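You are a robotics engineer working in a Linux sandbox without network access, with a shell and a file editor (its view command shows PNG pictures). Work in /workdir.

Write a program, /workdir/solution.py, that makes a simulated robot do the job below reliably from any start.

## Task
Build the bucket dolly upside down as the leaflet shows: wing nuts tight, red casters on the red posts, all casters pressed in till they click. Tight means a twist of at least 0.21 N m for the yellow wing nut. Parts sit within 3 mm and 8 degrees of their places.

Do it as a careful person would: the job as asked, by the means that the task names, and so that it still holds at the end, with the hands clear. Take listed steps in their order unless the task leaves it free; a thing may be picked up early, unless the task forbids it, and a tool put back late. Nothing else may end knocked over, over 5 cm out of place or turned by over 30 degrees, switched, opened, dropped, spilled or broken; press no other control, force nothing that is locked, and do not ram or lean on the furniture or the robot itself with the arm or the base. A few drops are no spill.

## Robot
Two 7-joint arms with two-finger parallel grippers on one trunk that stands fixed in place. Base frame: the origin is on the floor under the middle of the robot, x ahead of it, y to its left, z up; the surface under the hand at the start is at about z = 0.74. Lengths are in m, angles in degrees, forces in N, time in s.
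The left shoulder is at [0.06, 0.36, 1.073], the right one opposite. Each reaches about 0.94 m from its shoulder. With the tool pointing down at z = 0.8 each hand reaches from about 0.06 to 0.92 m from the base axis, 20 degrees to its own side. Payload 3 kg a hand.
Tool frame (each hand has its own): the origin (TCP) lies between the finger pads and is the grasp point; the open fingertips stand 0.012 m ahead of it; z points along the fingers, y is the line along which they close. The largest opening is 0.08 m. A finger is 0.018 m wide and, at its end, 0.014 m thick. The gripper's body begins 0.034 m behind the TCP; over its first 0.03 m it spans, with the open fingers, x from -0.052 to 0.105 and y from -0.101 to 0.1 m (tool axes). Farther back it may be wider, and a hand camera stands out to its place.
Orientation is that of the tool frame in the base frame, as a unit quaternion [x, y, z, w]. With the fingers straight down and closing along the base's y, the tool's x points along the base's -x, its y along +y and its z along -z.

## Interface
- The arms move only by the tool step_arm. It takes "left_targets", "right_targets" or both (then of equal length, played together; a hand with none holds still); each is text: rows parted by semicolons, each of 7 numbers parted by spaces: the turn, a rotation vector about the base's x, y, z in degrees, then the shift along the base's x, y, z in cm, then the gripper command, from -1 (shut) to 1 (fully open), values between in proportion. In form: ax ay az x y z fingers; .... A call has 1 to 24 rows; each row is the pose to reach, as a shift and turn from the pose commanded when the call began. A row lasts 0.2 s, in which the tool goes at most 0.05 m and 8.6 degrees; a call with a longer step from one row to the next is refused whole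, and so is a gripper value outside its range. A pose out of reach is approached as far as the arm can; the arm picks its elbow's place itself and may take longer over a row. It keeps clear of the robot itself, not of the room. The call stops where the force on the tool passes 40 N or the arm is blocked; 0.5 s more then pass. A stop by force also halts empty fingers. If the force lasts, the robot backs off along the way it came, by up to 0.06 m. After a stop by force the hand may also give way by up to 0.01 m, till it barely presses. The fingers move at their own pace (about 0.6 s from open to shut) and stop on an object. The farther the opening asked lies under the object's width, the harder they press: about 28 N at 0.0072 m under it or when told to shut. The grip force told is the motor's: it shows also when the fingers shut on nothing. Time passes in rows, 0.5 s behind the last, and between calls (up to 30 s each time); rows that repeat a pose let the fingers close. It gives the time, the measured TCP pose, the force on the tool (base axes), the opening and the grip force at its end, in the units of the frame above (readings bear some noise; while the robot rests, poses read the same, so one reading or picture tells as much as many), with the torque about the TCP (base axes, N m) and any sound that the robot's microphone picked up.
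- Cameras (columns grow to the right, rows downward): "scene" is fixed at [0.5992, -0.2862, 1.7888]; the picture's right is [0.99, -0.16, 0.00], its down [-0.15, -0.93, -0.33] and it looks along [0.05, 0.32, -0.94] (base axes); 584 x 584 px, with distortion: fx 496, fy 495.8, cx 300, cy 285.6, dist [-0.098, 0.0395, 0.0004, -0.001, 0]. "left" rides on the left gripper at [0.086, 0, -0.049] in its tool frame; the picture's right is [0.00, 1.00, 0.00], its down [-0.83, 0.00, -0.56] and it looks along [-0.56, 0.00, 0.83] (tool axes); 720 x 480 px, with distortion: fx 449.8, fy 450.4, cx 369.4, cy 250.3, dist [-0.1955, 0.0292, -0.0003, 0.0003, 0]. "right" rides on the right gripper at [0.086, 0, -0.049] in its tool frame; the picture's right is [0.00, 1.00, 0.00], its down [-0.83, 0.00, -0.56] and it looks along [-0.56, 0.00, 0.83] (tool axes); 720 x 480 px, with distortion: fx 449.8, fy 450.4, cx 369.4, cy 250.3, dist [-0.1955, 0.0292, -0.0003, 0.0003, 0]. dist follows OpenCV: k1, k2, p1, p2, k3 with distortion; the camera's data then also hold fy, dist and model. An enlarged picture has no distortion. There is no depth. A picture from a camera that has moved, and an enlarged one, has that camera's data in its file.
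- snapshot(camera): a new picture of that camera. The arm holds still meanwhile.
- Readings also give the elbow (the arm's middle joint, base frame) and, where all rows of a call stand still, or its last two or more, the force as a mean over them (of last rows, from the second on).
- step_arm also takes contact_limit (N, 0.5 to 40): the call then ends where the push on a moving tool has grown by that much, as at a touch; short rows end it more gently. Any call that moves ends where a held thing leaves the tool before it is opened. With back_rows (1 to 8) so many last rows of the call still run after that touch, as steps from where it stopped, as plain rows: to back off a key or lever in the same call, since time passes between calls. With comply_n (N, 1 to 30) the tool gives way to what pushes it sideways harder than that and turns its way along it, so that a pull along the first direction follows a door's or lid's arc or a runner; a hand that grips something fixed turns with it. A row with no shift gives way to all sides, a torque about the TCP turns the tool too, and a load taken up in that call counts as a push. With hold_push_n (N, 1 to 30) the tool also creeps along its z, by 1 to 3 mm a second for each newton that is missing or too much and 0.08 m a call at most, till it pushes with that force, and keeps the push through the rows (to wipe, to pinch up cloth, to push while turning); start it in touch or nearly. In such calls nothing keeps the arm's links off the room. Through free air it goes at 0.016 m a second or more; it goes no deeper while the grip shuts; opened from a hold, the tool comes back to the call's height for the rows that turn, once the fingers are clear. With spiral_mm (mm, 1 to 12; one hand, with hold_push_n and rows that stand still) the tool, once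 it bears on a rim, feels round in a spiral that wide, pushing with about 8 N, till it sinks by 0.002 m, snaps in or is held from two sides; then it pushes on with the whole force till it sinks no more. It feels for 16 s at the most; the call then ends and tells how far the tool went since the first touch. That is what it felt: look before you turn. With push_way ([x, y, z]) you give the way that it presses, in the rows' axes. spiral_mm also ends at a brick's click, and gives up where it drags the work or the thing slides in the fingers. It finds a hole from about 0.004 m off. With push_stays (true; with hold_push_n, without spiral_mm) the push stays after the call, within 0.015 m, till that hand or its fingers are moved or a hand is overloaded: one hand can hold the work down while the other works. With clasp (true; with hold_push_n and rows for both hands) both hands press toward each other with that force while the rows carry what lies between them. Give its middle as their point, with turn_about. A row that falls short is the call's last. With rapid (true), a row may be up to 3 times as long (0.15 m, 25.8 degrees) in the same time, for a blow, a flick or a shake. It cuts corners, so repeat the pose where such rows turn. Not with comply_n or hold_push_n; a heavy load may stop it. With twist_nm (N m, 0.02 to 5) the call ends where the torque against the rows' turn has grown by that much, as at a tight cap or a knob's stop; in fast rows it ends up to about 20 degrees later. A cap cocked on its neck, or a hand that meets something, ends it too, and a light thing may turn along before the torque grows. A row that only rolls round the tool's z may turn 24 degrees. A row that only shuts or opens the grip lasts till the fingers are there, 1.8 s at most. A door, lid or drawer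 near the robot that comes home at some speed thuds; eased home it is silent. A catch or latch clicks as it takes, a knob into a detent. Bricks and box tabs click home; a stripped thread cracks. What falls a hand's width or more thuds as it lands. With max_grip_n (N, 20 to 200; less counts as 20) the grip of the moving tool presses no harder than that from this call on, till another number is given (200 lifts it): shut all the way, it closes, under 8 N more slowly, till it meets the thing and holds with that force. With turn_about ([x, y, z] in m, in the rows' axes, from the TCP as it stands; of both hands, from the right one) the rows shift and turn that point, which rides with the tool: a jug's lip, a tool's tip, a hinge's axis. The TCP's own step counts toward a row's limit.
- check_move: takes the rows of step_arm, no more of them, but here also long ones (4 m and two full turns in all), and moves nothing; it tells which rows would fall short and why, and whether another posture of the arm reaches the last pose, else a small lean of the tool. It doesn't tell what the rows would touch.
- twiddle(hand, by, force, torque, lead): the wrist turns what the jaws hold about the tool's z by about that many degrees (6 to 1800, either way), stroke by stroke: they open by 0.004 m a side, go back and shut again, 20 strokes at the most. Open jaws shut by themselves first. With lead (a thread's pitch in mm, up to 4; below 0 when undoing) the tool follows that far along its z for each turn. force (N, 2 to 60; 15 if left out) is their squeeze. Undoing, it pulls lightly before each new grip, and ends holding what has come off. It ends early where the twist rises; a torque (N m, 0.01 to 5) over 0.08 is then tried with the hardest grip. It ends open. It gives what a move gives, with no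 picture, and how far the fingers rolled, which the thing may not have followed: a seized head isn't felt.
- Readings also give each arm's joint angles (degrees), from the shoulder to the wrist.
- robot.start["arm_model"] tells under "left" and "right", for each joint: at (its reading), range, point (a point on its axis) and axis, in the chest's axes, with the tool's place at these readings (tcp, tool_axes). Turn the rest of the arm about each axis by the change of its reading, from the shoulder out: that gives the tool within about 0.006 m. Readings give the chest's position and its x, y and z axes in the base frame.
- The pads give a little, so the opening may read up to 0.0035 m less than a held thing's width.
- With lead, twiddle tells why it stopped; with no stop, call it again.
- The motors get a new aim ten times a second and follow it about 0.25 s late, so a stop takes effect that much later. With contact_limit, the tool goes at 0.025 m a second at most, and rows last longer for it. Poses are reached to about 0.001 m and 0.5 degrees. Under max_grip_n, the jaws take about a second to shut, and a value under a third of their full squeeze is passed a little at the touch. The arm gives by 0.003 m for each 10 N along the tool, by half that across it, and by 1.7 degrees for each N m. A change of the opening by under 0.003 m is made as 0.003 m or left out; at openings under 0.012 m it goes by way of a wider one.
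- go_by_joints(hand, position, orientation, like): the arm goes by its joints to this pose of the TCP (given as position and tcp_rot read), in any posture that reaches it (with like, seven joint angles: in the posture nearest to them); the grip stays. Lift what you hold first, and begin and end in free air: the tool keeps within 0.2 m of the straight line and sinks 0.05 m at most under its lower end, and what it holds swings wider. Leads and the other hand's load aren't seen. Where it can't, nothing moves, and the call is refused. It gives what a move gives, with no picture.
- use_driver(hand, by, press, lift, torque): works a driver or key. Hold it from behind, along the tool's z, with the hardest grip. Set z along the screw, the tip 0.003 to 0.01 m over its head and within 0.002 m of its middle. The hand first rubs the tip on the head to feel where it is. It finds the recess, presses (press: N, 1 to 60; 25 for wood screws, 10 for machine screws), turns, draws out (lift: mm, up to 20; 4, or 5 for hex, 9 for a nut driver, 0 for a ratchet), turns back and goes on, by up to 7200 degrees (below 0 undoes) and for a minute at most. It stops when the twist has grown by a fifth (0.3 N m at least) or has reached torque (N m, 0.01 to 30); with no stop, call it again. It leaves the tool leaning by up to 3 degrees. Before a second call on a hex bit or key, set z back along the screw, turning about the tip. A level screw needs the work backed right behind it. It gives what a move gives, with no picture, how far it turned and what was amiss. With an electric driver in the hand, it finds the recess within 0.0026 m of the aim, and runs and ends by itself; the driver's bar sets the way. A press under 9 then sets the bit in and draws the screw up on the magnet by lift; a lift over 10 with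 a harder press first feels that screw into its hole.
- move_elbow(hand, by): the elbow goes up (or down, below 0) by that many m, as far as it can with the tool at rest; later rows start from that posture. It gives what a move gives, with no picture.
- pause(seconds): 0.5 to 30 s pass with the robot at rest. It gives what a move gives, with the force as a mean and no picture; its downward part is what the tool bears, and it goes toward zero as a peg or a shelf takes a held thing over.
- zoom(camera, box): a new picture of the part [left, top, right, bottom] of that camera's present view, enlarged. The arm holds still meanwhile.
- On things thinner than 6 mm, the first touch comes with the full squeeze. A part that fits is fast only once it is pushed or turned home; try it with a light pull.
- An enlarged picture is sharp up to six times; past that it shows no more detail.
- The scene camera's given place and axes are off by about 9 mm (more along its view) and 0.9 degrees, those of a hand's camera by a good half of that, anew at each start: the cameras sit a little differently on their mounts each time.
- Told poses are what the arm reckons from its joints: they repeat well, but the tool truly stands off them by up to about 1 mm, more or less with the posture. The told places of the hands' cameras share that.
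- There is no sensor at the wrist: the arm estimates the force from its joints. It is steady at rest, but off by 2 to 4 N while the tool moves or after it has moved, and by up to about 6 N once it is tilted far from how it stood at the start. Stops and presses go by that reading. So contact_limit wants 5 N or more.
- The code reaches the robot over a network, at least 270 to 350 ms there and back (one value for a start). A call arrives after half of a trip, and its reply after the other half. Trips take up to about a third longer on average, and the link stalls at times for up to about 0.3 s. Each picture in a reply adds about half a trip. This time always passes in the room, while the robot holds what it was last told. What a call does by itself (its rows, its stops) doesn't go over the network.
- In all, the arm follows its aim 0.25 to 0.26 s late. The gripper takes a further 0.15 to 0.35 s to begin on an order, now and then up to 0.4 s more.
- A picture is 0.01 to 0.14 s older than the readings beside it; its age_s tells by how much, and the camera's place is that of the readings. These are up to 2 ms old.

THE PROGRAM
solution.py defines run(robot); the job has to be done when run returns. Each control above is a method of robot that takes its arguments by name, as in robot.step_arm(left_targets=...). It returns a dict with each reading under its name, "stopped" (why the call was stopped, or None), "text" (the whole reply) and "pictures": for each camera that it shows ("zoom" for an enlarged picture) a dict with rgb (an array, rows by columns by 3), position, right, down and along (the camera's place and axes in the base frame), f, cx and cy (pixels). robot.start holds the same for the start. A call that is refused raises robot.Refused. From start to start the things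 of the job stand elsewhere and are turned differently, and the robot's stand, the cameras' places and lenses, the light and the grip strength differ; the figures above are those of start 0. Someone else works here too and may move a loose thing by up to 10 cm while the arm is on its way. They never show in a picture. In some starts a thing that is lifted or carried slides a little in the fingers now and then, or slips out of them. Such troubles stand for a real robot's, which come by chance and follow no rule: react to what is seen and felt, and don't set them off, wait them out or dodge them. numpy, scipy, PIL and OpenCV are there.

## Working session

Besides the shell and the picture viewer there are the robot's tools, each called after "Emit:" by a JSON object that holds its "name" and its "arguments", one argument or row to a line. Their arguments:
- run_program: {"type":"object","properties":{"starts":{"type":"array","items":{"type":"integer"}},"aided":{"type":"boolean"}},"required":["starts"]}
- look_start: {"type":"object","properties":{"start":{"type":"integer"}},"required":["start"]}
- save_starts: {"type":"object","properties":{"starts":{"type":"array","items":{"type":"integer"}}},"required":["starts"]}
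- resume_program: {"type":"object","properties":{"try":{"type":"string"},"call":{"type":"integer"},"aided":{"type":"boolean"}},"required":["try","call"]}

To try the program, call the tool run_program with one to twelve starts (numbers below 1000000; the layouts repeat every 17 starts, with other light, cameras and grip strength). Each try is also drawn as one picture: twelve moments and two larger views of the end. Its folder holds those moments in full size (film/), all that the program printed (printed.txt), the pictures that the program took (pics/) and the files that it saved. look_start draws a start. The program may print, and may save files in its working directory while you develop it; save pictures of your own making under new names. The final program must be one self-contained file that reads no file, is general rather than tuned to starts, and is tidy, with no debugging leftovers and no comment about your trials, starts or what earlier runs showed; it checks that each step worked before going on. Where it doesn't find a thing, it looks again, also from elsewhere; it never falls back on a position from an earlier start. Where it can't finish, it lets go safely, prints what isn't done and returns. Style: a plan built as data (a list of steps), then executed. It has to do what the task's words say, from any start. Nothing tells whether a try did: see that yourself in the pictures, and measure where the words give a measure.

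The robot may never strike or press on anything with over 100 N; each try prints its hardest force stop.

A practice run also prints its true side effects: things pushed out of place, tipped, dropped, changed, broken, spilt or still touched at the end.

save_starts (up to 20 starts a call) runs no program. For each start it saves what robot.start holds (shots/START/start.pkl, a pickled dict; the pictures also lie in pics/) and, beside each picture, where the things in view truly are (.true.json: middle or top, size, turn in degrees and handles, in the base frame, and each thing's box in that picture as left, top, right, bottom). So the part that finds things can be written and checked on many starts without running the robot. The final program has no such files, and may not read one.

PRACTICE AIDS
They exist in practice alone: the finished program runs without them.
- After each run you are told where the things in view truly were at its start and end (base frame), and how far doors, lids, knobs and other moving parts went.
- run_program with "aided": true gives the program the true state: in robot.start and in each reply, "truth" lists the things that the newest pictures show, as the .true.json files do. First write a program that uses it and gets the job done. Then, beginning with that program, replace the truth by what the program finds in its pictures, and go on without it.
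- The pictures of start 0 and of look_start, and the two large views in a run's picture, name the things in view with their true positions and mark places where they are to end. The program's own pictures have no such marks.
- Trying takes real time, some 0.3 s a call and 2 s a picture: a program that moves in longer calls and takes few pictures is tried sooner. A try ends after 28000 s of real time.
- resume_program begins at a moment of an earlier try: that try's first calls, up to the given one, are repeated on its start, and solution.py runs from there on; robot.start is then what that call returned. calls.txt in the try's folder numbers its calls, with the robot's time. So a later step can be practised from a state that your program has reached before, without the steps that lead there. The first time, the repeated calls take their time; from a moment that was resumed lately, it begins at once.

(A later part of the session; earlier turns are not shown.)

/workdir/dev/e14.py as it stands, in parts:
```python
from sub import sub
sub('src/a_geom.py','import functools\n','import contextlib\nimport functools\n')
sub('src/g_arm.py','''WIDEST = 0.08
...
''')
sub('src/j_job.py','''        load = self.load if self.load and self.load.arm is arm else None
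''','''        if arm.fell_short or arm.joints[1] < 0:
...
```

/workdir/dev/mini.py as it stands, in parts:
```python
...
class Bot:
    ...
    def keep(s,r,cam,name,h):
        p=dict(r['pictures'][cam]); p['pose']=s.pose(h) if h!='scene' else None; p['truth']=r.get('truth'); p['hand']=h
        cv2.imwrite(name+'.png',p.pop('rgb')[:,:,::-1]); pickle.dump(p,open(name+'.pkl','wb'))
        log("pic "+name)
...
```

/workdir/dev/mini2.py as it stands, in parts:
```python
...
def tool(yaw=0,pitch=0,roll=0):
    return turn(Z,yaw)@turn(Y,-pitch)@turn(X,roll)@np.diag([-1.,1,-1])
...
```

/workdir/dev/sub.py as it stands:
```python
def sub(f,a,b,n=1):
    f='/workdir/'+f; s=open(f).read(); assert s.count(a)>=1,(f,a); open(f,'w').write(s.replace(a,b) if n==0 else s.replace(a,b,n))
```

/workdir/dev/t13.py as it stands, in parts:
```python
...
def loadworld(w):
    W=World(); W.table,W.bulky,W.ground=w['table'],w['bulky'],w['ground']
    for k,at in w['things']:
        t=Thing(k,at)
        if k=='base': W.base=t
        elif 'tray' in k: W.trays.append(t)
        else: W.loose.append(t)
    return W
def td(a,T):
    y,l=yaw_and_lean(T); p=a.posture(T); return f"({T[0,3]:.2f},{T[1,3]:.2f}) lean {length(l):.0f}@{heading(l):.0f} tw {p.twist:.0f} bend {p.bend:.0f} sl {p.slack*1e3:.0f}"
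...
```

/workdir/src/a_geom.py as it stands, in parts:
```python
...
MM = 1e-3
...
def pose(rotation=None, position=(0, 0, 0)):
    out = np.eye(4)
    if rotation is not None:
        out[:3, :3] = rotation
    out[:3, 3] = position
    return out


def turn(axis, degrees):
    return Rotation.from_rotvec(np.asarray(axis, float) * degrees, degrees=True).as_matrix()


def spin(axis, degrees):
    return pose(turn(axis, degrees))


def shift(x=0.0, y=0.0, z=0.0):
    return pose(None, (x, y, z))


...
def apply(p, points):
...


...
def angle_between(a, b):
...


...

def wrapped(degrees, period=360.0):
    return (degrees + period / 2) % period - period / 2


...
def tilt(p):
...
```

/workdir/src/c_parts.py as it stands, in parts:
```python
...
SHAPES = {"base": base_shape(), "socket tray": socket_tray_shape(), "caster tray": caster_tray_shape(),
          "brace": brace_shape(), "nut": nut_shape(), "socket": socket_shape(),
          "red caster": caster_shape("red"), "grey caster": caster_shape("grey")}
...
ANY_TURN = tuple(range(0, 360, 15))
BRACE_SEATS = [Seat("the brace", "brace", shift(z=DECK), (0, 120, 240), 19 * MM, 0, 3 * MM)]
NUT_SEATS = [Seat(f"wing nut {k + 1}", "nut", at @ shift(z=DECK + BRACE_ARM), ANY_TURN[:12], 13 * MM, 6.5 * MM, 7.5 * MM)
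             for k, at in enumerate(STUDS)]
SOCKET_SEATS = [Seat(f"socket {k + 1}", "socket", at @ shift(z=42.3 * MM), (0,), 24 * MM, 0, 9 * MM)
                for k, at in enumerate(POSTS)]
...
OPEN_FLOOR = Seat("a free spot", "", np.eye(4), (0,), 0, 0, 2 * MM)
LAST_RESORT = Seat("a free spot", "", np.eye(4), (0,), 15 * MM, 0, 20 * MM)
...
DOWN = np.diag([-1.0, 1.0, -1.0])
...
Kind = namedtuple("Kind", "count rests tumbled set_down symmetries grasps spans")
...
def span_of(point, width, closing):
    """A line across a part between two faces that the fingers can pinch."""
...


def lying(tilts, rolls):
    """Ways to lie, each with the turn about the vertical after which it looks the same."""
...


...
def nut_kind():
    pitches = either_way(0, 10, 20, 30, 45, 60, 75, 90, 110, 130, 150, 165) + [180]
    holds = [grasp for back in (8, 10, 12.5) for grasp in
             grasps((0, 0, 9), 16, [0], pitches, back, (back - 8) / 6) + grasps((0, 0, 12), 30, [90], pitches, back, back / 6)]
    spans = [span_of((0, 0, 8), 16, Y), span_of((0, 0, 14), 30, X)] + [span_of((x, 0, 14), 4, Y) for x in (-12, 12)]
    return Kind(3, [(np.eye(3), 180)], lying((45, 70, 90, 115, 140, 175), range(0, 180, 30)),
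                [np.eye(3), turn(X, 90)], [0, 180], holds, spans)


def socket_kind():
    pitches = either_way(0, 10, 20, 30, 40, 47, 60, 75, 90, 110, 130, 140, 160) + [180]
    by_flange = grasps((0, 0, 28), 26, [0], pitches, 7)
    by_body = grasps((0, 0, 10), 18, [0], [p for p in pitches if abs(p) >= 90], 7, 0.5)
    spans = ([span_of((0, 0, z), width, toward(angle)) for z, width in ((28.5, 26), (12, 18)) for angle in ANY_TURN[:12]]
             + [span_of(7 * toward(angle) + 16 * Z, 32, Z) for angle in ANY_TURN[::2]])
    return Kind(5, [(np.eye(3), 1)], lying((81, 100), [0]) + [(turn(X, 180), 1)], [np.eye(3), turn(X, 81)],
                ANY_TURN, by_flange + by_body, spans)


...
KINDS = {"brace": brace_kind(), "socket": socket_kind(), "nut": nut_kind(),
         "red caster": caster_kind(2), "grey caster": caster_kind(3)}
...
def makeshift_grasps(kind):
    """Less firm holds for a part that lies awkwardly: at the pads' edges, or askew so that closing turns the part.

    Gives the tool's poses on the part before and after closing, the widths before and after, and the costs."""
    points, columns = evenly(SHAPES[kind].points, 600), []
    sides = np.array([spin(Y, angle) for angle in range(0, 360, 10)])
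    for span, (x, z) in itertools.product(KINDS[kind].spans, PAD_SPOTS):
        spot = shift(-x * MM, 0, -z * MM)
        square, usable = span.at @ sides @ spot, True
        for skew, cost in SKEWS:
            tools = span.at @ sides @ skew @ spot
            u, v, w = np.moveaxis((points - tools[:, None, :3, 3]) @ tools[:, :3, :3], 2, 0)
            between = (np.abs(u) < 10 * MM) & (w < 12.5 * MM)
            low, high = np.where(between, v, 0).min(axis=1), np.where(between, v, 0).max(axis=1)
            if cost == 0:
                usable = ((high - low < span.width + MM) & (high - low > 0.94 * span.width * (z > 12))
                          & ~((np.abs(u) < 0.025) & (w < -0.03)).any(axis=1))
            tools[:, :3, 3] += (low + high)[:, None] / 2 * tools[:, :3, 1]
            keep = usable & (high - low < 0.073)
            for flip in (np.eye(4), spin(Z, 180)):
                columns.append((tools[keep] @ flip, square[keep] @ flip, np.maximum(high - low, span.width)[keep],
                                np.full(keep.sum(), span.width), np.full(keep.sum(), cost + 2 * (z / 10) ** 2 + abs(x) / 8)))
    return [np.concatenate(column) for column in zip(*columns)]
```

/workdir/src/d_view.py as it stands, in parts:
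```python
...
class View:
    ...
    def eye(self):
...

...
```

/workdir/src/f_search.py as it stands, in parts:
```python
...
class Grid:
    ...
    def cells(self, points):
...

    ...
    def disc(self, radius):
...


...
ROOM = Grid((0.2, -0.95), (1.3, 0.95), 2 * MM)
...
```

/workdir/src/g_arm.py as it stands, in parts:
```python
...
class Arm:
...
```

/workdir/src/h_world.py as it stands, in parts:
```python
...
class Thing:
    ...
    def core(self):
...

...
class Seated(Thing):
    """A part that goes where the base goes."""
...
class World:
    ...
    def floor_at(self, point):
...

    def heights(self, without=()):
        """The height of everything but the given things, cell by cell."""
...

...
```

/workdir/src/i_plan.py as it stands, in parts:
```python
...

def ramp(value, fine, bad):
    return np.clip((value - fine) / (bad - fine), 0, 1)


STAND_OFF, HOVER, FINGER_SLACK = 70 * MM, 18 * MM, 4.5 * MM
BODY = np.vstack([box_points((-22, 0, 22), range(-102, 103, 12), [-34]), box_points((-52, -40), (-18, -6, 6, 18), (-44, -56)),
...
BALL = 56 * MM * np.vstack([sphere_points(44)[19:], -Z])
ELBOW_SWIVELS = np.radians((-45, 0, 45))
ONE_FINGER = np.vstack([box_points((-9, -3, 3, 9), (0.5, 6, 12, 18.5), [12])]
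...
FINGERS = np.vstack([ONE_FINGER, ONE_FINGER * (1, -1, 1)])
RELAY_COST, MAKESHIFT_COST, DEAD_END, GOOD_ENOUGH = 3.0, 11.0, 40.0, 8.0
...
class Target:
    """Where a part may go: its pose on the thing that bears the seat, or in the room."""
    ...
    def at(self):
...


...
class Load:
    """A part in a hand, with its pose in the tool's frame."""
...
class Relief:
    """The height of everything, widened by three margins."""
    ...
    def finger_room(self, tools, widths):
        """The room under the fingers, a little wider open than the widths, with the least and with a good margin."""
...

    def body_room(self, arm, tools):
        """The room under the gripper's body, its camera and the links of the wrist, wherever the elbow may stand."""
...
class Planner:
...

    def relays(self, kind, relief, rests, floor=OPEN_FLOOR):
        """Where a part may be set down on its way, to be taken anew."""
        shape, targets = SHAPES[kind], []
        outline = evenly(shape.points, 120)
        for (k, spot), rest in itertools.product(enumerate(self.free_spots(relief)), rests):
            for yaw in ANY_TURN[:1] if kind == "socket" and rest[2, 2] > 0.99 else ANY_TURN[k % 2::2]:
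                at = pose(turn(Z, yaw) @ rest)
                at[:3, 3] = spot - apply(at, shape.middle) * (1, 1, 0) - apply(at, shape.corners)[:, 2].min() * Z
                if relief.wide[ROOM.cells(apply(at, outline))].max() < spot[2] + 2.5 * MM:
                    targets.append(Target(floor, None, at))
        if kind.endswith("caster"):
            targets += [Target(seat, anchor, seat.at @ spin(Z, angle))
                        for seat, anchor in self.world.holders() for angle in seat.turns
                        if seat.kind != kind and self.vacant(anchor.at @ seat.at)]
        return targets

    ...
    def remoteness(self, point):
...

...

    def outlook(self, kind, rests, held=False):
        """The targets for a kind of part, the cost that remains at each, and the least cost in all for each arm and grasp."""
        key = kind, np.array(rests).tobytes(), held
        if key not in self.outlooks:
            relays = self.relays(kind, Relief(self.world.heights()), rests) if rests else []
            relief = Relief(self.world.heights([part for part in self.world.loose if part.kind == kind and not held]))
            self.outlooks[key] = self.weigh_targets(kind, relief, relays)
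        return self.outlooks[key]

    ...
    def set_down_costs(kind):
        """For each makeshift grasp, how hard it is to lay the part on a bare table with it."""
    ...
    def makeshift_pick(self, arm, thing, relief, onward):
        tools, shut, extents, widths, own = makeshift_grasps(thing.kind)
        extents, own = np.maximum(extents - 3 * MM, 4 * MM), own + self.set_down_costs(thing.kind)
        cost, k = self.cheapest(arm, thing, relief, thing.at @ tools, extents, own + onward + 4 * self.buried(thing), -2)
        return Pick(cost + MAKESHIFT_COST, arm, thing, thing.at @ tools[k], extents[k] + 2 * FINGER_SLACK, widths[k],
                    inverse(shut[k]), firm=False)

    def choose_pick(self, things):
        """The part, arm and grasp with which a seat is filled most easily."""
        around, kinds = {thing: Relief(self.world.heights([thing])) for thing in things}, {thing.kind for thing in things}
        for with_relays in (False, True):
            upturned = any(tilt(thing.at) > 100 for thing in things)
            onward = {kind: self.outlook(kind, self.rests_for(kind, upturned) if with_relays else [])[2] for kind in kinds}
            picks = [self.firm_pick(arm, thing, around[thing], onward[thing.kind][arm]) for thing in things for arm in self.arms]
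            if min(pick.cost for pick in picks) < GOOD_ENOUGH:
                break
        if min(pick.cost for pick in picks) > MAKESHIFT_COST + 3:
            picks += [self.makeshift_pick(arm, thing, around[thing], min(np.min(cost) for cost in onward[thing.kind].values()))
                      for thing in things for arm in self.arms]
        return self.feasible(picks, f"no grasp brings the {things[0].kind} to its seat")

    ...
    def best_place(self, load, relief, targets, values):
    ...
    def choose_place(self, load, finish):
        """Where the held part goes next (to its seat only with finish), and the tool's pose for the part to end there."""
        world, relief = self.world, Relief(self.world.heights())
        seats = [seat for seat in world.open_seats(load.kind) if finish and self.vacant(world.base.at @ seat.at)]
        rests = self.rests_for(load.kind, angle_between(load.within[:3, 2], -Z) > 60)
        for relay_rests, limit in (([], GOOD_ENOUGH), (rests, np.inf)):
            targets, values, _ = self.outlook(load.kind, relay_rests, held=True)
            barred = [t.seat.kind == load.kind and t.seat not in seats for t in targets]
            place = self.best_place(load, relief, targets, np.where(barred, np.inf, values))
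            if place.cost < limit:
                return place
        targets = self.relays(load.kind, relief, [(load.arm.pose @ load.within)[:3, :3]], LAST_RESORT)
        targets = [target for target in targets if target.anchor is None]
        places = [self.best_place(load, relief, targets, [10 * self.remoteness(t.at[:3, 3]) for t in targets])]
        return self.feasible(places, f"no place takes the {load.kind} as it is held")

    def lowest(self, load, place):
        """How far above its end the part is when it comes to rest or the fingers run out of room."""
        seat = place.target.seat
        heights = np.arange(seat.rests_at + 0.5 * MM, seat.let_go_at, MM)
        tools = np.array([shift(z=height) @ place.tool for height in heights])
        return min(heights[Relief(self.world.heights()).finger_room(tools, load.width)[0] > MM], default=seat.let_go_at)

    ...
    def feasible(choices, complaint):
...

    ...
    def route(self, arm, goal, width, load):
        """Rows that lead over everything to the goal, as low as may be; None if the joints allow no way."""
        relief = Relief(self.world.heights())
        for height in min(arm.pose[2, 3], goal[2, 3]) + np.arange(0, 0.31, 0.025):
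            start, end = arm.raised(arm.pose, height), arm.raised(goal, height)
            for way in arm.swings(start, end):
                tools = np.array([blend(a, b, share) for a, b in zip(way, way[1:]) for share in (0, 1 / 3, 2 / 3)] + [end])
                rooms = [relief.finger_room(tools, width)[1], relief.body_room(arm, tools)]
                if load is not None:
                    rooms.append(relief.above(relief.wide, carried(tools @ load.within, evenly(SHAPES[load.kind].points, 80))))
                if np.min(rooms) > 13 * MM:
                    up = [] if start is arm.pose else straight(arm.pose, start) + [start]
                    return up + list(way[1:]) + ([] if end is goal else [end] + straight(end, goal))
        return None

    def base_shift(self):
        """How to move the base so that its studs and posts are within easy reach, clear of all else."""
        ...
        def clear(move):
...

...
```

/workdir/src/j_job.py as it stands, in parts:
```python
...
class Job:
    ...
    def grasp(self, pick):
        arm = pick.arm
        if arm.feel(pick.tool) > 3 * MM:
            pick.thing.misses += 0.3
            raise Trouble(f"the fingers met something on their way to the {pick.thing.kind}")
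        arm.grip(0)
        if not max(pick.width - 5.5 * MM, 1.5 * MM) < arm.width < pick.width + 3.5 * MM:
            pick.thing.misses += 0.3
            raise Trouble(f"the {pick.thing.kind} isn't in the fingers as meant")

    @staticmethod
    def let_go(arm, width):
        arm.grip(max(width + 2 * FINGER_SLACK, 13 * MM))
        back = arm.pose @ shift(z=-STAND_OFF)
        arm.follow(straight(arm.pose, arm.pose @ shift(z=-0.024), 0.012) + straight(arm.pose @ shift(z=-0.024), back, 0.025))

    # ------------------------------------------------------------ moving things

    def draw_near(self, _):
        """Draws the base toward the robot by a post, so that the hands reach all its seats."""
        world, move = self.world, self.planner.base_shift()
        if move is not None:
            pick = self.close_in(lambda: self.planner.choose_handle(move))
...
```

```bash
cd /workdir; grep -l "held/" dev/*.py; cat dev/t25.py; ls -d runs/02[4-7]*/held | wc -l; ls runs/02[4-7]*/held/* | wc -l; cp -r src /workdir/dev/src_027
```

```text
dev/wrap.py
from t13 import *
import io,contextlib
MODE=os.environ.get('MODE','')
def simc(W):
    arms=[Arm(Fake,'left'),Arm(Fake,'right')]
    for a in arms: a.pose=a.parking
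    P=Planner(W,arms); out=[]; n=0; tot=0
    for seats in((),[],CASTER_SEATS):
        if seats==[]:
            m=P.base_shift(); out.append(f'  shift {m}')
            if m is not None: W.base.at=shift(*m)@W.base.at
        if seats:
            W.loose=[x for x in W.loose if x.kind.endswith('caster')]
            for s in BRACE_SEATS+NUT_SEATS+SOCKET_SEATS: W.built[s]=Seated(s.kind,W.base.at@s.at,W.base)
        for _ in range(16):
            todo=[s for s in seats if s not in W.built]
            P.outlooks.clear(); cand=[x for x in W.loose if (x.kind in {s.kind for s in todo} if seats else P.remoteness(x.core)>FAR)]
            if not cand: break
            t=time.time()
            try:
                p=P.choose_pick(cand); a=p.arm
                for o in arms: o.pose=o.parking
                W.loose.remove(p.thing); load=Load(a,p.thing.kind,p.within,p.width,p.firm); a.pose=shift(z=.035)@p.tool
                q=P.choose_place(load,bool(seats)); a.pose=q.tool@shift(z=-STAND_OFF); n+=1
            except Trouble as e: out.append(f'  TROUBLE {e}'); break
            s=q.target.seat; at=q.tool@load.within
            if s in todo and s.kind==load.kind: W.built[s]=Seated(load.kind,at,W.base)
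            else: W.loose.append(Thing(load.kind,at))
            out.append(f"  {a.name[0]} {load.kind[:4]} t{tilt(p.thing.at):.0f} w{p.width*1e3:.0f} c{p.cost:.1f} {td(a,p.tool)} -> {s.name}{'' if s in W.built else '*'}{'LR' if s is LAST_RESORT else ''} c{q.cost:.1f} t{tilt(at):.0f} {td(a,q.tool)} {time.time()-t:.0f}s")
    return out,n,[s.name for s in CASTER_SEATS if s not in W.built]
if __name__=='__main__':
    for s in sys.argv[1:]:
        t=time.time(); out,n,left=simc(loadworld(pickle.load(open(f'/workdir/dev/world{s}.pkl','rb'))))
        print('start',s,'moves',n,'left',left,f'{time.time()-t:.0f}s'); print('\n'.join(out),flush=True)
19
297
```

```bash
cd /workdir/dev; cat > /tmp/p1.py <<'EOF'
from sub import sub
sub('src/c_parts.py', '''    spans = [span_of((0, 0, 8), 16, Y), span_of((0, 0, 14), 30, X)] + [span_of((x, 0, 14), 4, Y) for x in (-12, 12)]
    return Kind(3, [(np.eye(3), 180)], lying((45, 70, 90, 115, 140, 175), range(0, 180, 30)),
                [np.eye(3), turn(X, 90)], [0, 180], holds, spans)''',
'''    spans = ([span_of((0, 0, 8), 16, Y), span_of((0, 0, 14), 30, X), span_of((0, 0, 9.15), 18.3, Z)]
             + [span_of((x, 0, 14), 4, Y) for x in (-12, 12)])
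    return Kind(3, [(np.eye(3), 180)], lying((45, 70, 90, 115, 140, 175), range(0, 180, 30)), [np.eye(3)], [0, 180], holds, spans)''')
sub('src/c_parts.py', '''    return Kind(5, [(np.eye(3), 1)], lying((81, 100), [0]) + [(turn(X, 180), 1)], [np.eye(3), turn(X, 81)],
                ANY_TURN, by_flange + by_body, spans)''',
'''    return Kind(5, [(np.eye(3), 1)], lying((81, 100), [0]) + [(turn(X, 180), 1)], [np.eye(3)], ANY_TURN, by_flange + by_body, spans)''')
sub('src/c_parts.py', '''            for flip in (np.eye(4), spin(Z, 180)):
                columns.append((tools[keep] @ flip, square[keep] @ flip, np.maximum(high - low, span.width)[keep],
                                np.full(keep.sum(), span.width), np.full(keep.sum(), cost + 2 * (z / 10) ** 2 + abs(x) / 8)))''',
'''            costs = cost + 2 * (z / 10) ** 2 + abs(x) / 8 + 5 * (cost > 0) * ramp((high - low) / span.width, 0.95, 0.88)
            for flip in (np.eye(4), spin(Z, 180)):
                columns.append((tools[keep] @ flip, square[keep] @ flip, np.maximum(high - low, span.width)[keep],
                                np.full(keep.sum(), span.width), costs[keep]))''')
sub('src/i_plan.py', '''def ramp(value, fine, bad):
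    return np.clip((value - fine) / (bad - fine), 0, 1)


''', '')
sub('src/a_geom.py', '''def wrapped(''', '''def ramp(value, fine, bad):
    return np.clip((value - fine) / (bad - fine), 0, 1)


def wrapped(''')
sub('src/i_plan.py', '''    @staticmethod
    def rests_for(kind, upturned):
        return KINDS[kind].set_down if upturned or kind.endswith("caster") else KINDS[kind].set_down[:1]

''', '')
sub('src/i_plan.py', '''    def outlook(self, kind, rests, held=False):''', '''    def outlook(self, kind, with_relays, held=False):''')
sub('src/i_plan.py', '''        key = kind, np.array(rests).tobytes(), held
        if key not in self.outlooks:
            relays = self.relays(kind, Relief(self.world.heights()), rests) if rests else []''',
'''        key = kind, with_relays, held
        if key not in self.outlooks:
            relays = self.relays(kind, Relief(self.world.heights())) if with_relays else []''')
sub('src/i_plan.py', '''    def relays(self, kind, relief, rests, floor=OPEN_FLOOR):
        """Where a part may be set down on its way, to be taken anew."""
        shape, targets = SHAPES[kind], []''', '''    def floor_places(self, kind, relief, rests):
        """Poses of a part on the free spots, standing in these ways."""
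        shape, poses = SHAPES[kind], []''')
sub('src/i_plan.py', '''                    targets.append(Target(floor, None, at))
        if kind.endswith("caster"):''', '''                    poses.append(at)
        return poses

    def relays(self, kind, relief):
        """Where a part may be set down on its way, to be taken anew."""
        targets = [Target(OPEN_FLOOR, None, at) for at in self.floor_places(kind, relief, KINDS[kind].set_down)]
        if kind.endswith("caster"):''')
sub('src/i_plan.py', '''            upturned = any(tilt(thing.at) > 100 for thing in things)
            onward = {kind: self.outlook(kind, self.rests_for(kind, upturned) if with_relays else [])[2] for kind in kinds}''',
'''            onward = {kind: self.outlook(kind, with_relays)[2] for kind in kinds}''')
sub('src/i_plan.py', '''        rests = self.rests_for(load.kind, angle_between(load.within[:3, 2], -Z) > 60)
        for relay_rests, limit in (([], GOOD_ENOUGH), (rests, np.inf)):
            targets, values, _ = self.outlook(load.kind, relay_rests, held=True)''',
'''        for with_relays, limit in ((False, GOOD_ENOUGH), (True, np.inf)):
            targets, values, _ = self.outlook(load.kind, with_relays, held=True)''')
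sub('src/i_plan.py', '''        targets = self.relays(load.kind, relief, [(load.arm.pose @ load.within)[:3, :3]], LAST_RESORT)
        targets = [target for target in targets if target.anchor is None]
        places = [self.best_place(load, relief, targets, [10 * self.remoteness(t.at[:3, 3]) for t in targets])]
        return self.feasible(places, f"no place takes the {load.kind} as it is held")
''', '''        return self.makeshift_place(load, relief)

    def makeshift_place(self, load, relief):
        """A roomy spot for a part that can't be stood squarely: a caster as it hangs, others as upright as may be."""
        tips = not load.kind.endswith("caster")
        rests = [tool @ load.within[:3, :3] for tool in [load.arm.pose[:3, :3]] + TIPPINGS * tips]
        poses = self.floor_places(load.kind, relief, rests)
        crowding = cv2.dilate(relief.broad, ROOM.disc(0.025)) - relief.tight
        values = np.array([5 * self.remoteness(at[:3, 3]) + min(100 * crowding[ROOM.cells(at[:3, 3])], 3)
                           + tips * (tilt(at) - min(map(tilt, rests))) / 4 for at in poses])
        places = [self.best_place(load, relief, [Target(floor, None, at) for at in poses], values + extra)
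                  for floor, extra in ((OPEN_FLOOR, 0), (LAST_RESORT, 5))]
        return self.feasible(places, f"no place takes the {load.kind} as it is held")
''')
sub('src/i_plan.py', '''        return min(heights[Relief(self.world.heights()).finger_room(tools, load.width)[0] > MM], default=seat.let_go_at)''',
'''        relief = Relief(self.world.heights())
        room = np.minimum(relief.finger_room(tools, load.width)[0], relief.body_room(load.arm, tools) + 5 * MM * (seat is not LAST_RESORT))
        return min(heights[room > MM], default=seat.let_go_at)''')
sub('src/i_plan.py', '''ELBOW_SWIVELS =''', '''TIPPINGS = [turn(Y, lean) @ DOWN for lean in (-24, -12, 0, 15, 30, 40, 46, 52)]
ELBOW_SWIVELS =''')
sub('src/i_plan.py', '''        extents, own = np.maximum(extents - 3 * MM, 4 * MM), own + self.set_down_costs(thing.kind)
''', '''        extents = np.maximum(extents - 3 * MM, 4 * MM)
        if thing.kind.endswith("caster"):
            own = own + self.set_down_costs(thing.kind)
        else:
            least_tilts = np.degrees(np.arccos((shut[:, 2, :3] @ np.array(TIPPINGS)[:, 2].T).max(axis=1).clip(-1, 1)))
            own = own + (least_tilts - max(tilt(thing.at) - 70, 15)).clip(0) / 4
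''')
sub('src/j_job.py', '''        if not max(pick.width - 5.5 * MM, 1.5 * MM) < arm.width < pick.width + 3.5 * MM:''',
'''        least = min(pick.width - 5.5 * MM, pick.width * (1 if pick.firm else 0.6))
        if not max(least, 1.5 * MM) < arm.width < max(pick.width, pick.opening - 2 * FINGER_SLACK) + 3.5 * MM:''')
EOF
python /tmp/p1.py; grep -n "choose_handle" -A14 ../src/i_plan.py | grep Pick; cat > /tmp/t.py <<'EOF'
import sys; sys.path.insert(0,'/workdir/dev')
from common import *
for lean in (-24,52):
    R=turn(Y,lean)@DOWN; print(lean,'camera z',(R@[.086,0,-.049])[2])
EOF
OMP_NUM_THREADS=1 python /tmp/t.py; cat t13.py | head -20
```

```text
325-            picks.append(Pick(cost, arm, base, tools[k], width + 3 * FINGER_SLACK, width))
-24 camera z 0.009784376119968637
52 camera z 0.09793633710113535
from common import *
class Fake:
    start={f'{h}_{k}':v for h in('left','right') for k,v in dict(tcp_rot=[0,1,0,0],position=[.6,0,1],width=.08,gripper_force=0,ft_force=[0,0,0]).items()}
    for h in('left','right'): start[h+'_joint angles']=[0]*7
def loadworld(w):
    W=World(); W.table,W.bulky,W.ground=w['table'],w['bulky'],w['ground']
    for k,at in w['things']:
        t=Thing(k,at)
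        if k=='base': W.base=t
        elif 'tray' in k: W.trays.append(t)
        else: W.loose.append(t)
    return W
def td(a,T):
    y,l=yaw_and_lean(T); p=a.posture(T); return f"({T[0,3]:.2f},{T[1,3]:.2f}) lean {length(l):.0f}@{heading(l):.0f} tw {p.twist:.0f} bend {p.bend:.0f} sl {p.slack*1e3:.0f}"
def simulate(W,verbose=True):
    arms=[Arm(Fake,'left'),Arm(Fake,'right')]
    for a in arms: a.pose=a.parking
    P=Planner(W,arms); m=P.base_shift(); print('shift',m,desc(W.base.at)); n=0; noroute=0
    if m is not None: p=P.choose_handle(m); print('  handle',p.arm.name,td(p.arm,p.tool),round(p.cost,1))
    if m is not None: W.base.at=shift(*m)@W.base.atTraceback (most recent call last):
  File "/tmp/p1.py", line 1, in <module>
    from sub import sub
ModuleNotFoundError: No module named 'sub'
```

```bash
cd /workdir/dev; python - <<'EOF'
s=open('/tmp/p1.py').read()
a=s.index("'''        least = min(pick.width - 5.5")
s=s[:a]+"""'''        least, most = (pick.width - 5.5 * MM, pick.width + 3.5 * MM) if pick.firm else (0.6 * pick.width, pick.opening - 2 * MM)
        if not least < arm.width < most:''')
"""
exec(s)
EOF
cat > t31.py <<'EOF'
from t13 import *
def fall(kind,at,W,rng):
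    t=tilt(at); p=at[:3,3]
    if kind=='nut': rest=np.eye(3) if t<35 else turn(X,88)@turn(Z,rng.choice([24,-24])) if t<140 else turn(X,180)
    elif kind=='socket': rest=np.eye(3) if t<18 else turn(X,81) if t<140 else turn(X,180)
    else: return at
    R=turn(Z,rng.uniform(0,360))@rest; sh=SHAPES[kind]; core=apply(at,sh.core)
    out=pose(R); out[:3,3]=np.r_[core[:2],0]-(R@sh.core)*(1,1,0); out[2,3]=W.floor_at(core)-(sh.corners@R[2]).min(); return out
def sim(W,kind,t0,rng):
    arms=[Arm(Fake,'left'),Arm(Fake,'right')]
    for a in arms: a.pose=a.parking
    P=Planner(W,arms); m=P.base_shift()
    if m is not None: W.base.at=shift(*m)@W.base.at
    done=BRACE_SEATS+(NUT_SEATS[1:] if kind=='nut' else NUT_SEATS+SOCKET_SEATS[1:])
    W.loose=[x for x in W.loose if x.kind.endswith('caster') or (x.kind=='socket' and kind=='nut')]
    for s in done: W.built[s]=Seated(s.kind,W.base.at@s.at,W.base)
    H=W.heights(); sh=SHAPES[kind]
    for _ in range(500):
        spot=W.base.core+np.r_[rng.uniform(-.15,.1),rng.uniform(-.3,.3),0]
        at=fall(kind,pose(turn(X,t0),spot),W,rng); pts=apply(at,sh.points)
        if (H[ROOM.cells(pts)]<pts[:,2]+.5*MM).all() and W.table[ROOM.cells(spot)]: break
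    W.loose.append(Thing(kind,at)); out=[f'{kind} t{t0} at {(at[:3,3]*1e3).round()}']
    for _ in range(6):
        P.outlooks.clear(); cand=[x for x in W.loose if x.kind==kind]; t=time.time()
        try:
            p=P.choose_pick(cand); a=p.arm
            for o in arms: o.pose=o.parking
            W.loose.remove(p.thing); load=Load(a,kind,p.within,p.width,p.firm); a.pose=shift(z=.035)@p.tool
            q=P.choose_place(load,True); a.pose=q.tool@shift(z=-STAND_OFF)
        except Trouble as e: out.append(f'  TROUBLE {e}'); break
        s=q.target.seat; at=q.tool@load.within; tip=apply(p.tool,FINGERS+np.sign(FINGERS)*Y*p.width/2)[:,2].min()-W.floor_at(p.thing.core)
        out.append(f"  {a.name[0]} t{tilt(p.thing.at):.0f} {'F' if p.firm else 'M'} w{p.width*1e3:.0f}/{p.opening*1e3:.0f} tip{tip*1e3:.1f} c{p.cost:.1f} {td(a,p.tool)[:24]} -> {s.name}{'LR' if s is LAST_RESORT else ''} c{q.cost:.1f} t{tilt(at):.0f} {td(a,q.tool)[:24]} {time.time()-t:.0f}s")
        if s.kind==kind: out[0]+=' OK'; break
        W.loose.append(Thing(kind,fall(kind,at,W,rng)))
    return out
if __name__=='__main__':
    for s in sys.argv[2:]:
        rng=np.random.default_rng(int(s))
        for t0 in (90,180):
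            print('start',s,'\n'.join(sim(loadworld(pickle.load(open(f'/workdir/dev/world{s}.pkl','rb'))),sys.argv[1],t0,rng)),flush=True)
EOF
export OMP_NUM_THREADS=1; (python t31.py nut 0 1 2 3 9 > /tmp/a.txt 2>&1 & python t31.py socket 0 1 2 3 9 > /tmp/b.txt 2>&1; wait); cat /tmp/a.txt /tmp/b.txt
```

```text
start 0 nut t90 at [ 672. -116.  748.] OK
  r t88 M w30/36 tip0.9 c21.5 (0.67,-0.13) lean 12@48  -> a free spot c10.9 t28 (0.60,-0.36) lean 52@150 13s
  r t0 F w16/25 tip5.0 c1.0 (0.59,-0.36) lean 0@0 tw -> wing nut 1 c1.1 t0 (0.66,0.08) lean 0@-48 t 1s
start 0 nut t180 at [741.  86. 794.] OK
  l t180 M w16/22 tip3.0 c14.6 (0.74,0.09) lean 20@-97  -> a free spot c10.5 t108 (0.75,0.27) lean 52@30 t 11s
  l t88 M w30/36 tip2.1 c17.0 (0.76,0.27) lean 21@-98  -> a free spot c8.4 t18 (0.75,0.26) lean 52@30 t 11s
  l t0 F w16/25 tip5.0 c0.7 (0.76,0.27) lean 0@0 tw  -> wing nut 1 c0.8 t0 (0.66,0.08) lean 0@-48 t 2s
start 1 nut t90 at [606. -32. 784.] OK
  r t88 M w30/36 tip2.1 c19.7 (0.59,-0.03) lean 21@-23 -> a free spot c12.0 t18 (0.55,0.21) lean 52@15 t 15s
  r t0 F w16/25 tip5.0 c0.9 (0.56,0.21) lean 0@0 tw  -> wing nut 1 c1.0 t0 (0.71,-0.06) lean 0@-91  1s
start 1 nut t180 at [580. 118. 758.] OK
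  l t180 M w16/22 tip1.8 c16.3 (0.58,0.11) lean 20@-71  -> a free spot c10.4 t114 (0.55,0.20) lean 46@45 t 10s
  l t88 M w18/24 tip2.3 c31.3 (0.56,0.21) lean 4@137 t -> a free spot c5.0 t88 (0.56,0.21) lean 4@152 t 10s
  l t88 M w30/36 tip1.2 c23.2 (0.57,0.21) lean 18@-95  -> a free spot c8.2 t18 (0.55,0.20) lean 52@45 t 9s
  l t0 F w30/39 tip8.0 c2.4 (0.56,0.21) lean 0@0 tw  -> wing nut 1 c1.0 t0 (0.71,-0.06) lean 0@-91  1s
start 2 nut t90 at [ 598. -274.  748.]
  TROUBLE no grasp brings the nut to its seat
start 2 nut t180 at [686. -15. 758.] OK
  l t180 M w16/22 tip4.3 c19.9 (0.69,-0.01) lean 50@-94 -> a free spot c9.0 t106 (0.63,0.30) lean 24@-90  10s
  l t88 M w30/36 tip1.0 c21.9 (0.63,0.29) lean 9@-148  -> a free spot c7.4 t38 (0.63,0.29) lean 52@-60  9s
  l t88 M w30/36 tip0.9 c20.0 (0.63,0.29) lean 12@15 t -> a free spot c7.8 t28 (0.63,0.30) lean 52@-60  9s
  l t0 F w16/25 tip4.0 c2.8 (0.63,0.29) lean 20@-158 -> wing nut 1 c2.9 t0 (0.74,-0.16) lean 20@-21 1s
start 3 nut t90 at [ 565. -316.  748.] OK
  r t88 M w30/36 tip5.0 c28.8 (0.56,-0.30) lean 9@-163 -> a free spot c10.1 t38 (0.55,-0.53) lean 52@30  8s
  r t88 M w30/37 tip1.8 c25.0 (0.57,-0.54) lean 17@-92 -> a free spot c8.8 t48 (0.56,-0.46) lean 52@45  7s
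  r t88 M w18/29 tip2.0 c34.2 (0.55,-0.46) lean 6@11 t -> a free spot c4.3 t90 (0.55,-0.53) lean 0@0 tw 9s
  r t88 M w30/36 tip3.9 c26.0 (0.57,-0.54) lean 11@89  -> a free spot c7.0 t28 (0.55,-0.53) lean 52@30  7s
  r t0 F w16/25 tip5.0 c1.1 (0.56,-0.53) lean 0@0 tw -> wing nut 1 c1.0 t0 (0.69,-0.20) lean 0@58 t 0s
start 3 nut t180 at [ 569. -212.  758.]
  TROUBLE no grasp brings the nut to its seat
start 9 nut t90 at [706. 131. 752.] OK
  r t88 M w30/37 tip1.5 c20.5 (0.70,0.12) lean 13@85 t -> a free spot c9.4 t28 (0.76,0.15) lean 52@-0 t 7s
  l t0 F w16/25 tip3.5 c2.2 (0.77,0.15) lean 10@-29  -> wing nut 1 c1.1 t0 (0.73,-0.12) lean 10@-32 0s
start 9 nut t180 at [ 529. -154.  758.] OK
  l t180 M w16/22 tip3.0 c15.5 (0.53,-0.15) lean 20@-5  -> a free spot c13.0 t114 (0.70,0.14) lean 46@-75  7s
  l t88 M w30/36 tip2.5 c21.9 (0.70,0.13) lean 30@105  -> a free spot c5.3 t36 (0.70,0.13) lean 24@-135 10s
  l t88 M w30/36 tip0.9 c20.2 (0.70,0.13) lean 12@-19  -> a free spot c8.7 t28 (0.71,0.19) lean 52@45 t 11s
  l t0 F w16/25 tip3.5 c1.4 (0.72,0.20) lean 10@174  -> wing nut 1 c1.7 t0 (0.73,-0.12) lean 10@-47 1s
start 0 socket t90 at [ 670. -117.  749.] OK
  r t81 M w26/32 tip3.9 c15.1 (0.68,-0.14) lean 11@105 -> a free spot c8.5 t18 (0.71,-0.14) lean 52@120 20s
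  r t81 M w26/32 tip7.3 c14.7 (0.71,-0.16) lean 11@96  -> a free spot c8.3 t18 (0.71,-0.14) lean 52@120 12s
  r t81 M w26/32 tip3.9 c13.7 (0.69,-0.15) lean 11@23  -> a free spot c8.3 t18 (0.71,-0.14) lean 52@120 15s
  r t81 M w26/32 tip5.0 c14.4 (0.70,-0.15) lean 11@59  -> a free spot c8.9 t24 (0.71,-0.14) lean 46@120 13s
  r t81 M w18/28 tip2.3 c19.0 (0.71,-0.15) lean 1@89 t -> a free spot c11.4 t34 (0.67,-0.06) lean 46@60  11s
  r t81 F w26/35 tip5.5 c6.5 (0.65,-0.05) lean 21@-7  -> socket 1 c5.5 t0 (0.65,0.15) lean 60@18 t 0s
start 0 socket t180 at [ 695. -173.  772.] OK
  r t180 M w18/24 tip9.2 c15.2 (0.69,-0.17) lean 20@71  -> a free spot c9.5 t108 (0.67,-0.06) lean 53@114 16s
  r t81 F w26/35 tip4.2 c6.8 (0.67,-0.03) lean 34@-75 -> socket 1 c5.0 t0 (0.65,0.16) lean 47@3 tw 0s
start 1 socket t90 at [619. 212. 753.] OK
  l t81 M w18/24 tip5.6 c16.7 (0.63,0.21) lean 21@142  -> a free spot c10.3 t20 (0.65,0.23) lean 40@135  12s
  l t81 M w26/33 tip6.0 c16.1 (0.64,0.22) lean 9@73 tw -> a free spot c8.1 t18 (0.64,0.24) lean 52@105  13s
  l t81 M w18/24 tip2.3 c14.6 (0.64,0.24) lean 21@-158 -> a free spot c12.5 t30 (0.59,0.36) lean 30@90 t 12s
  l t81 F w26/35 tip5.5 c5.7 (0.60,0.39) lean 21@-118 -> socket 1 c5.8 t0 (0.78,-0.06) lean 60@28  0s
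start 1 socket t180 at [ 705. -110.  808.] OK
  l t180 M w18/24 tip9.2 c13.6 (0.70,-0.11) lean 20@-72 -> a free spot c10.1 t114 (0.70,-0.11) lean 47@23  13s
  r t81 M w26/32 tip7.3 c15.2 (0.71,-0.13) lean 11@100 -> a free spot c7.8 t18 (0.71,-0.11) lean 53@108 9s
  r t0 F w26/35 tip23.0 c0.6 (0.71,-0.11) lean 0@0 tw -> socket 1 c0.5 t0 (0.78,-0.06) lean 0@-91  0s
start 2 socket t90 at [ 609. -278.  749.] OK
  r t81 M w26/32 tip2.5 c17.6 (0.59,-0.29) lean 25@55  -> a free spot c11.1 t0 (0.64,-0.16) lean 60@135 7s
  r t0 F w26/35 tip23.0 c0.7 (0.63,-0.15) lean 0@0 tw -> socket 1 c0.8 t0 (0.82,-0.17) lean 0@19 t 0s
start 2 socket t180 at [686. -15. 772.] OK
  l t180 M w18/24 tip7.8 c16.5 (0.69,-0.01) lean 50@-82 -> a free spot c6.2 t106 (0.65,0.03) lean 24@180  8s
  r t81 M w18/24 tip2.7 c17.0 (0.65,0.03) lean 1@110 t -> a free spot c9.6 t40 (0.64,0.03) lean 40@-60  7s
  r t81 M w26/32 tip3.9 c13.5 (0.66,0.04) lean 11@-171 -> a free spot c7.3 t18 (0.64,0.03) lean 53@-48  8s
  r t0 F w26/35 tip23.0 c0.6 (0.64,0.03) lean 0@0 tw  -> socket 1 c0.9 t0 (0.82,-0.17) lean 0@19 t 0s
start 3 socket t90 at [ 570. -310.  749.] OK
  l t81 M w26/33 tip1.5 c17.2 (0.54,-0.32) lean 24@-19 -> socket 1 c7.1 t0 (0.68,-0.28) lean 60@-18 5s
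start 3 socket t180 at [ 780. -276.  772.] OK
  r t180 M w18/24 tip7.5 c16.4 (0.78,-0.27) lean 10@53  -> a free spot c8.9 t118 (0.74,-0.22) lean 52@90  15s
  r t81 F w26/35 tip3.7 c6.0 (0.72,-0.21) lean 41@-19 -> socket 1 c3.2 t0 (0.69,-0.29) lean 40@117 0s
start 9 socket t90 at [736. 134. 753.] OK
  l t81 F w26/35 tip5.5 c8.2 (0.74,0.10) lean 21@100  -> socket 1 c7.3 t0 (0.81,-0.11) lean 60@-77 2s
start 9 socket t180 at [ 632. -126.  808.] OK
  r t180 M w18/24 tip9.2 c13.8 (0.63,-0.13) lean 20@158 -> a free spot c8.9 t108 (0.60,-0.11) lean 52@-30 15s
  r t81 F w26/35 tip4.2 c5.0 (0.60,-0.13) lean 34@92  -> socket 1 c4.0 t0 (0.81,-0.13) lean 47@73  0s
```

```bash
cd /workdir/dev; python - <<'EOF'
from sub import sub
sub('src/i_plan.py','''        crowding = cv2.dilate(relief.broad, ROOM.disc(0.025)) - relief.tight
        values = np.array([5 * self.remoteness(at[:3, 3]) + min(100 * crowding[ROOM.cells(at[:3, 3])], 3)
                           + tips * (tilt(at) - min(map(tilt, rests))) / 4 for at in poses])''',
'''        crowding = sum(ramp(cv2.dilate(relief.broad, ROOM.disc(radius)) - relief.tight, 2 * MM, height)
                       for radius, height in ((0.022, 5 * MM), (0.036, 8 * MM), (0.06, 0.05)))
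        values = np.array([15 * abs(self.remoteness(at[:3, 3]) - 0.63) + 1.5 * crowding[ROOM.cells(at[:3, 3])]
                           + tips * (tilt(at) - min(map(tilt, rests))) / 3 for at in poses])''')
sub('src/i_plan.py','max(tilt(thing.at) - 70, 15)).clip(0) / 4','max(tilt(thing.at) - 72, 12)).clip(0) / 4')
EOF
sed -i "s/if t<18 else/if t<21 else/; s/except Trouble as e: out.append(f'  TROUBLE {e}'); break/except Trouble as e:\n            t=cand[0]; R=Relief(W.heights([t])); out.append(f'  TROUBLE {e} {[round(P.makeshift_pick(a,t,R,0).cost,1) for a in arms]} base {length((t.core-W.base.core)[:2])*1e3:.0f}'); cv2.imwrite(f'\/tmp\/h{t0}.png',np.uint8((W.heights()[ROOM.cells(t.core)[0]-60:ROOM.cells(t.core)[0]+60,ROOM.cells(t.core)[1]-60:ROOM.cells(t.core)[1]+60]-TABLE).clip(0,.08)*3100).repeat(3,0).repeat(3,1)); break/" t31.py
export OMP_NUM_THREADS=1; (python t31.py nut 2 3 4 5 6 > /tmp/a.txt 2>&1 & python t31.py nut 7 8 10 11 12 > /tmp/b.txt 2>&1; wait); cat /tmp/a.txt /tmp/b.txt | grep -v "F w.*wing nut"
```

```text
start 2 nut t90 at [ 598. -274.  748.]
  TROUBLE no grasp brings the nut to its seat [np.float64(inf), np.float64(inf)] base 153
start 2 nut t180 at [686. -15. 758.] OK
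  l t180 M w16/22 tip4.3 c19.9 (0.69,-0.01) lean 50@-94 -> a free spot c6.9 t106 (0.70,0.34) lean 24@-150 10s
  l t88 M w30/36 tip0.9 c19.2 (0.70,0.33) lean 48@112  -> a free spot c2.1 t16 (0.70,0.34) lean 24@-150 9s
start 3 nut t90 at [ 565. -316.  748.]
  r t88 M w30/36 tip5.0 c29.3 (0.56,-0.30) lean 9@-163 -> a free spot c10.6 t38 (0.55,-0.53) lean 52@30  10s
  r t88 M w30/37 tip1.8 c25.5 (0.57,-0.54) lean 17@-92 -> a free spot c9.2 t54 (0.69,-0.52) lean 46@-75 12s
  r t88 M w30/36 tip0.9 c20.9 (0.69,-0.51) lean 12@-14 -> a free spot c8.9 t40 (0.70,-0.51) lean 40@-13 11s
  r t88 M w18/24 tip3.0 c32.5 (0.70,-0.52) lean 16@-11 -> a free spot c1.8 t88 (0.69,-0.52) lean 16@-10 11s
  r t88 M w30/37 tip1.1 c22.9 (0.70,-0.53) lean 11@-11 -> a free spot c7.3 t44 (0.69,-0.52) lean 46@-75 9s
  r t88 M w30/36 tip2.5 c23.2 (0.69,-0.51) lean 30@-11 -> a free spot c5.7 t36 (0.74,-0.49) lean 24@30  11s
start 3 nut t180 at [688.  -4. 758.] OK
  l t180 M w30/36 tip0.8 c22.1 (0.68,0.00) lean 23@-67  -> a free spot c10.1 t108 (0.72,0.29) lean 52@75 t 10s
  l t88 M w30/36 tip2.1 c17.7 (0.72,0.30) lean 21@-144 -> a free spot c6.2 t18 (0.72,0.29) lean 52@75 t 9s
start 4 nut t90 at [ 690. -249.  784.] OK
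  r t88 M w30/36 tip2.4 c25.7 (0.68,-0.25) lean 18@48  -> a free spot c13.0 t30 (0.77,-0.53) lean 40@-10 10s
start 4 nut t180 at [ 751. -144.  794.] OK
  l t180 M w4/13 tip0.6 c18.5 (0.73,-0.13) lean 20@-35 -> a free spot c9.9 t108 (0.75,0.09) lean 52@-0 t 10s
  l t88 M w30/36 tip2.1 c18.0 (0.75,0.09) lean 21@-139 -> a free spot c7.6 t18 (0.75,0.10) lean 52@-90  9s
start 5 nut t90 at [ 547. -380.  748.] OK
  l t88 M w30/36 tip0.9 c21.3 (0.54,-0.37) lean 48@-37 -> wing nut 1 c7.3 t0 (0.67,-0.16) lean 40@17  4s
start 5 nut t180 at [756. 107. 762.] OK
  l t180 M w16/23 tip3.1 c17.0 (0.75,0.11) lean 20@-39  -> a free spot c7.5 t108 (0.81,0.17) lean 52@-60  9s
  l t88 M w30/36 tip2.1 c17.5 (0.81,0.17) lean 21@-69  -> a free spot c7.3 t18 (0.80,0.17) lean 52@-60  9s
start 6 nut t90 at [ 630. -182.  784.] OK
  l t88 M w30/37 tip1.5 c21.0 (0.64,-0.18) lean 13@-90 -> a free spot c11.0 t28 (0.72,0.20) lean 52@15 t 11s
start 6 nut t180 at [ 712. -373.  758.] OK
  r t180 M w16/23 tip6.1 c23.0 (0.71,-0.37) lean 16@112 -> a free spot c10.5 t124 (0.83,-0.42) lean 46@75  11s
  r t88 M w30/36 tip2.1 c18.5 (0.82,-0.41) lean 21@4 t -> a free spot c9.0 t24 (0.83,-0.42) lean 46@75  10s
start 7 nut t90 at [743. 156. 752.] OK
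  l t88 M w18/34 tip2.8 c35.7 (0.75,0.16) lean 4@83 tw -> a free spot c3.9 t90 (0.81,0.23) lean 0@0 tw  9s
  l t88 M w30/36 tip1.0 c21.3 (0.81,0.23) lean 9@88 tw -> a free spot c6.3 t38 (0.81,0.23) lean 52@75 t 9s
  l t88 M w30/36 tip0.9 c20.5 (0.81,0.23) lean 12@-61  -> a free spot c6.9 t28 (0.80,0.23) lean 52@15 t 9s
start 7 nut t180 at [583.  54. 758.] OK
  r t180 M w4/14 tip3.9 c27.4 (0.57,0.05) lean 14@-81  -> a free spot c18.2 t150 (0.66,-0.40) lean 30@45  10s
  r t180 M w16/24 tip2.0 c19.7 (0.65,-0.41) lean 10@13  -> a free spot c10.3 t118 (0.62,-0.47) lean 52@-45 9s
  r t88 M w30/36 tip2.4 c23.6 (0.62,-0.46) lean 19@-10 -> a free spot c9.7 t18 (0.61,-0.46) lean 52@-45 9s
  r t0 M w4/13 tip6.0 c13.4 (0.60,-0.47) lean 0@180  -> wing nut 1 c6.7 t0 (0.62,-0.01) lean 0@-141 4s
start 8 nut t90 at [759.  37. 784.] OK
  l t88 M w30/36 tip-0.1 c23.2 (0.77,0.05) lean 46@-114 -> wing nut 1 c3.7 t0 (0.76,0.13) lean 40@-118 4s
start 8 nut t180 at [ 637. -122.  758.] OK
  r t180 M w16/24 tip2.4 c19.3 (0.63,-0.12) lean 25@-46 -> a free spot c10.4 t114 (0.61,-0.12) lean 46@-90 8s
  r t88 M w30/36 tip2.4 c25.0 (0.61,-0.13) lean 18@-14 -> a free spot c9.8 t18 (0.60,-0.12) lean 52@-30 7s
start 10 nut t90 at [ 747. -202.  784.] OK
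  r t88 M w30/37 tip-0.2 c17.9 (0.74,-0.21) lean 21@51  -> a free spot c12.5 t30 (0.72,0.09) lean 40@-15  14s
start 10 nut t180 at [676.  -2. 758.] OK
  l t180 M w16/23 tip2.7 c17.6 (0.68,-0.00) lean 20@-62 -> a free spot c8.3 t108 (0.73,0.10) lean 52@-105 11s
  l t88 M w30/36 tip0.9 c20.2 (0.73,0.09) lean 12@114  -> a free spot c6.6 t28 (0.73,0.10) lean 52@-105 9s
start 11 nut t90 at [545. 173. 748.] OK
  r t88 M w18/24 tip2.7 c33.6 (0.54,0.16) lean 4@-128  -> a free spot c7.2 t90 (0.69,0.16) lean 15@-0 t 11s
  l t88 M w30/36 tip0.9 c21.8 (0.69,0.15) lean 12@120  -> a free spot c6.9 t28 (0.76,0.17) lean 52@-60  10s
start 11 nut t180 at [ 728. -306.  762.] OK
  r t180 M w30/36 tip7.2 c25.2 (0.73,-0.30) lean 10@78  -> a free spot c13.6 t130 (0.84,-0.51) lean 40@-60 11s
  r t88 M w30/36 tip2.0 c27.3 (0.85,-0.52) lean 14@54  -> a free spot c8.2 t54 (0.85,-0.51) lean 46@-60 11s
  r t88 M w30/36 tip2.5 c22.8 (0.84,-0.52) lean 30@39  -> a free spot c4.7 t36 (0.84,-0.52) lean 24@0 t 11s
  r t88 M w18/29 tip2.7 c33.0 (0.85,-0.52) lean 6@-7 t -> a free spot c3.3 t90 (0.85,-0.52) lean 6@-7 t 11s
  r t88 M w30/36 tip0.9 c20.6 (0.85,-0.52) lean 12@-76 -> a free spot c8.6 t34 (0.85,-0.51) lean 46@-60 11s
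start 12 nut t90 at [587. 109. 752.] OK
  r t88 M w18/26 tip3.2 c36.4 (0.60,0.10) lean 14@138  -> a free spot c4.0 t90 (0.70,0.09) lean 0@0 tw  11s
  l t88 M w30/36 tip2.1 c18.7 (0.71,0.10) lean 21@-168 -> a free spot c6.3 t18 (0.70,0.10) lean 52@-105 10s
start 12 nut t180 at [ 698. -387.  762.] OK
  r t180 M w16/23 tip2.7 c17.8 (0.69,-0.39) lean 20@143 -> a free spot c8.8 t108 (0.69,-0.42) lean 52@90  9s
  r t88 M w30/36 tip0.9 c18.2 (0.69,-0.42) lean 48@89  -> wing nut 1 c6.9 t0 (0.74,-0.16) lean 40@122 4s
```

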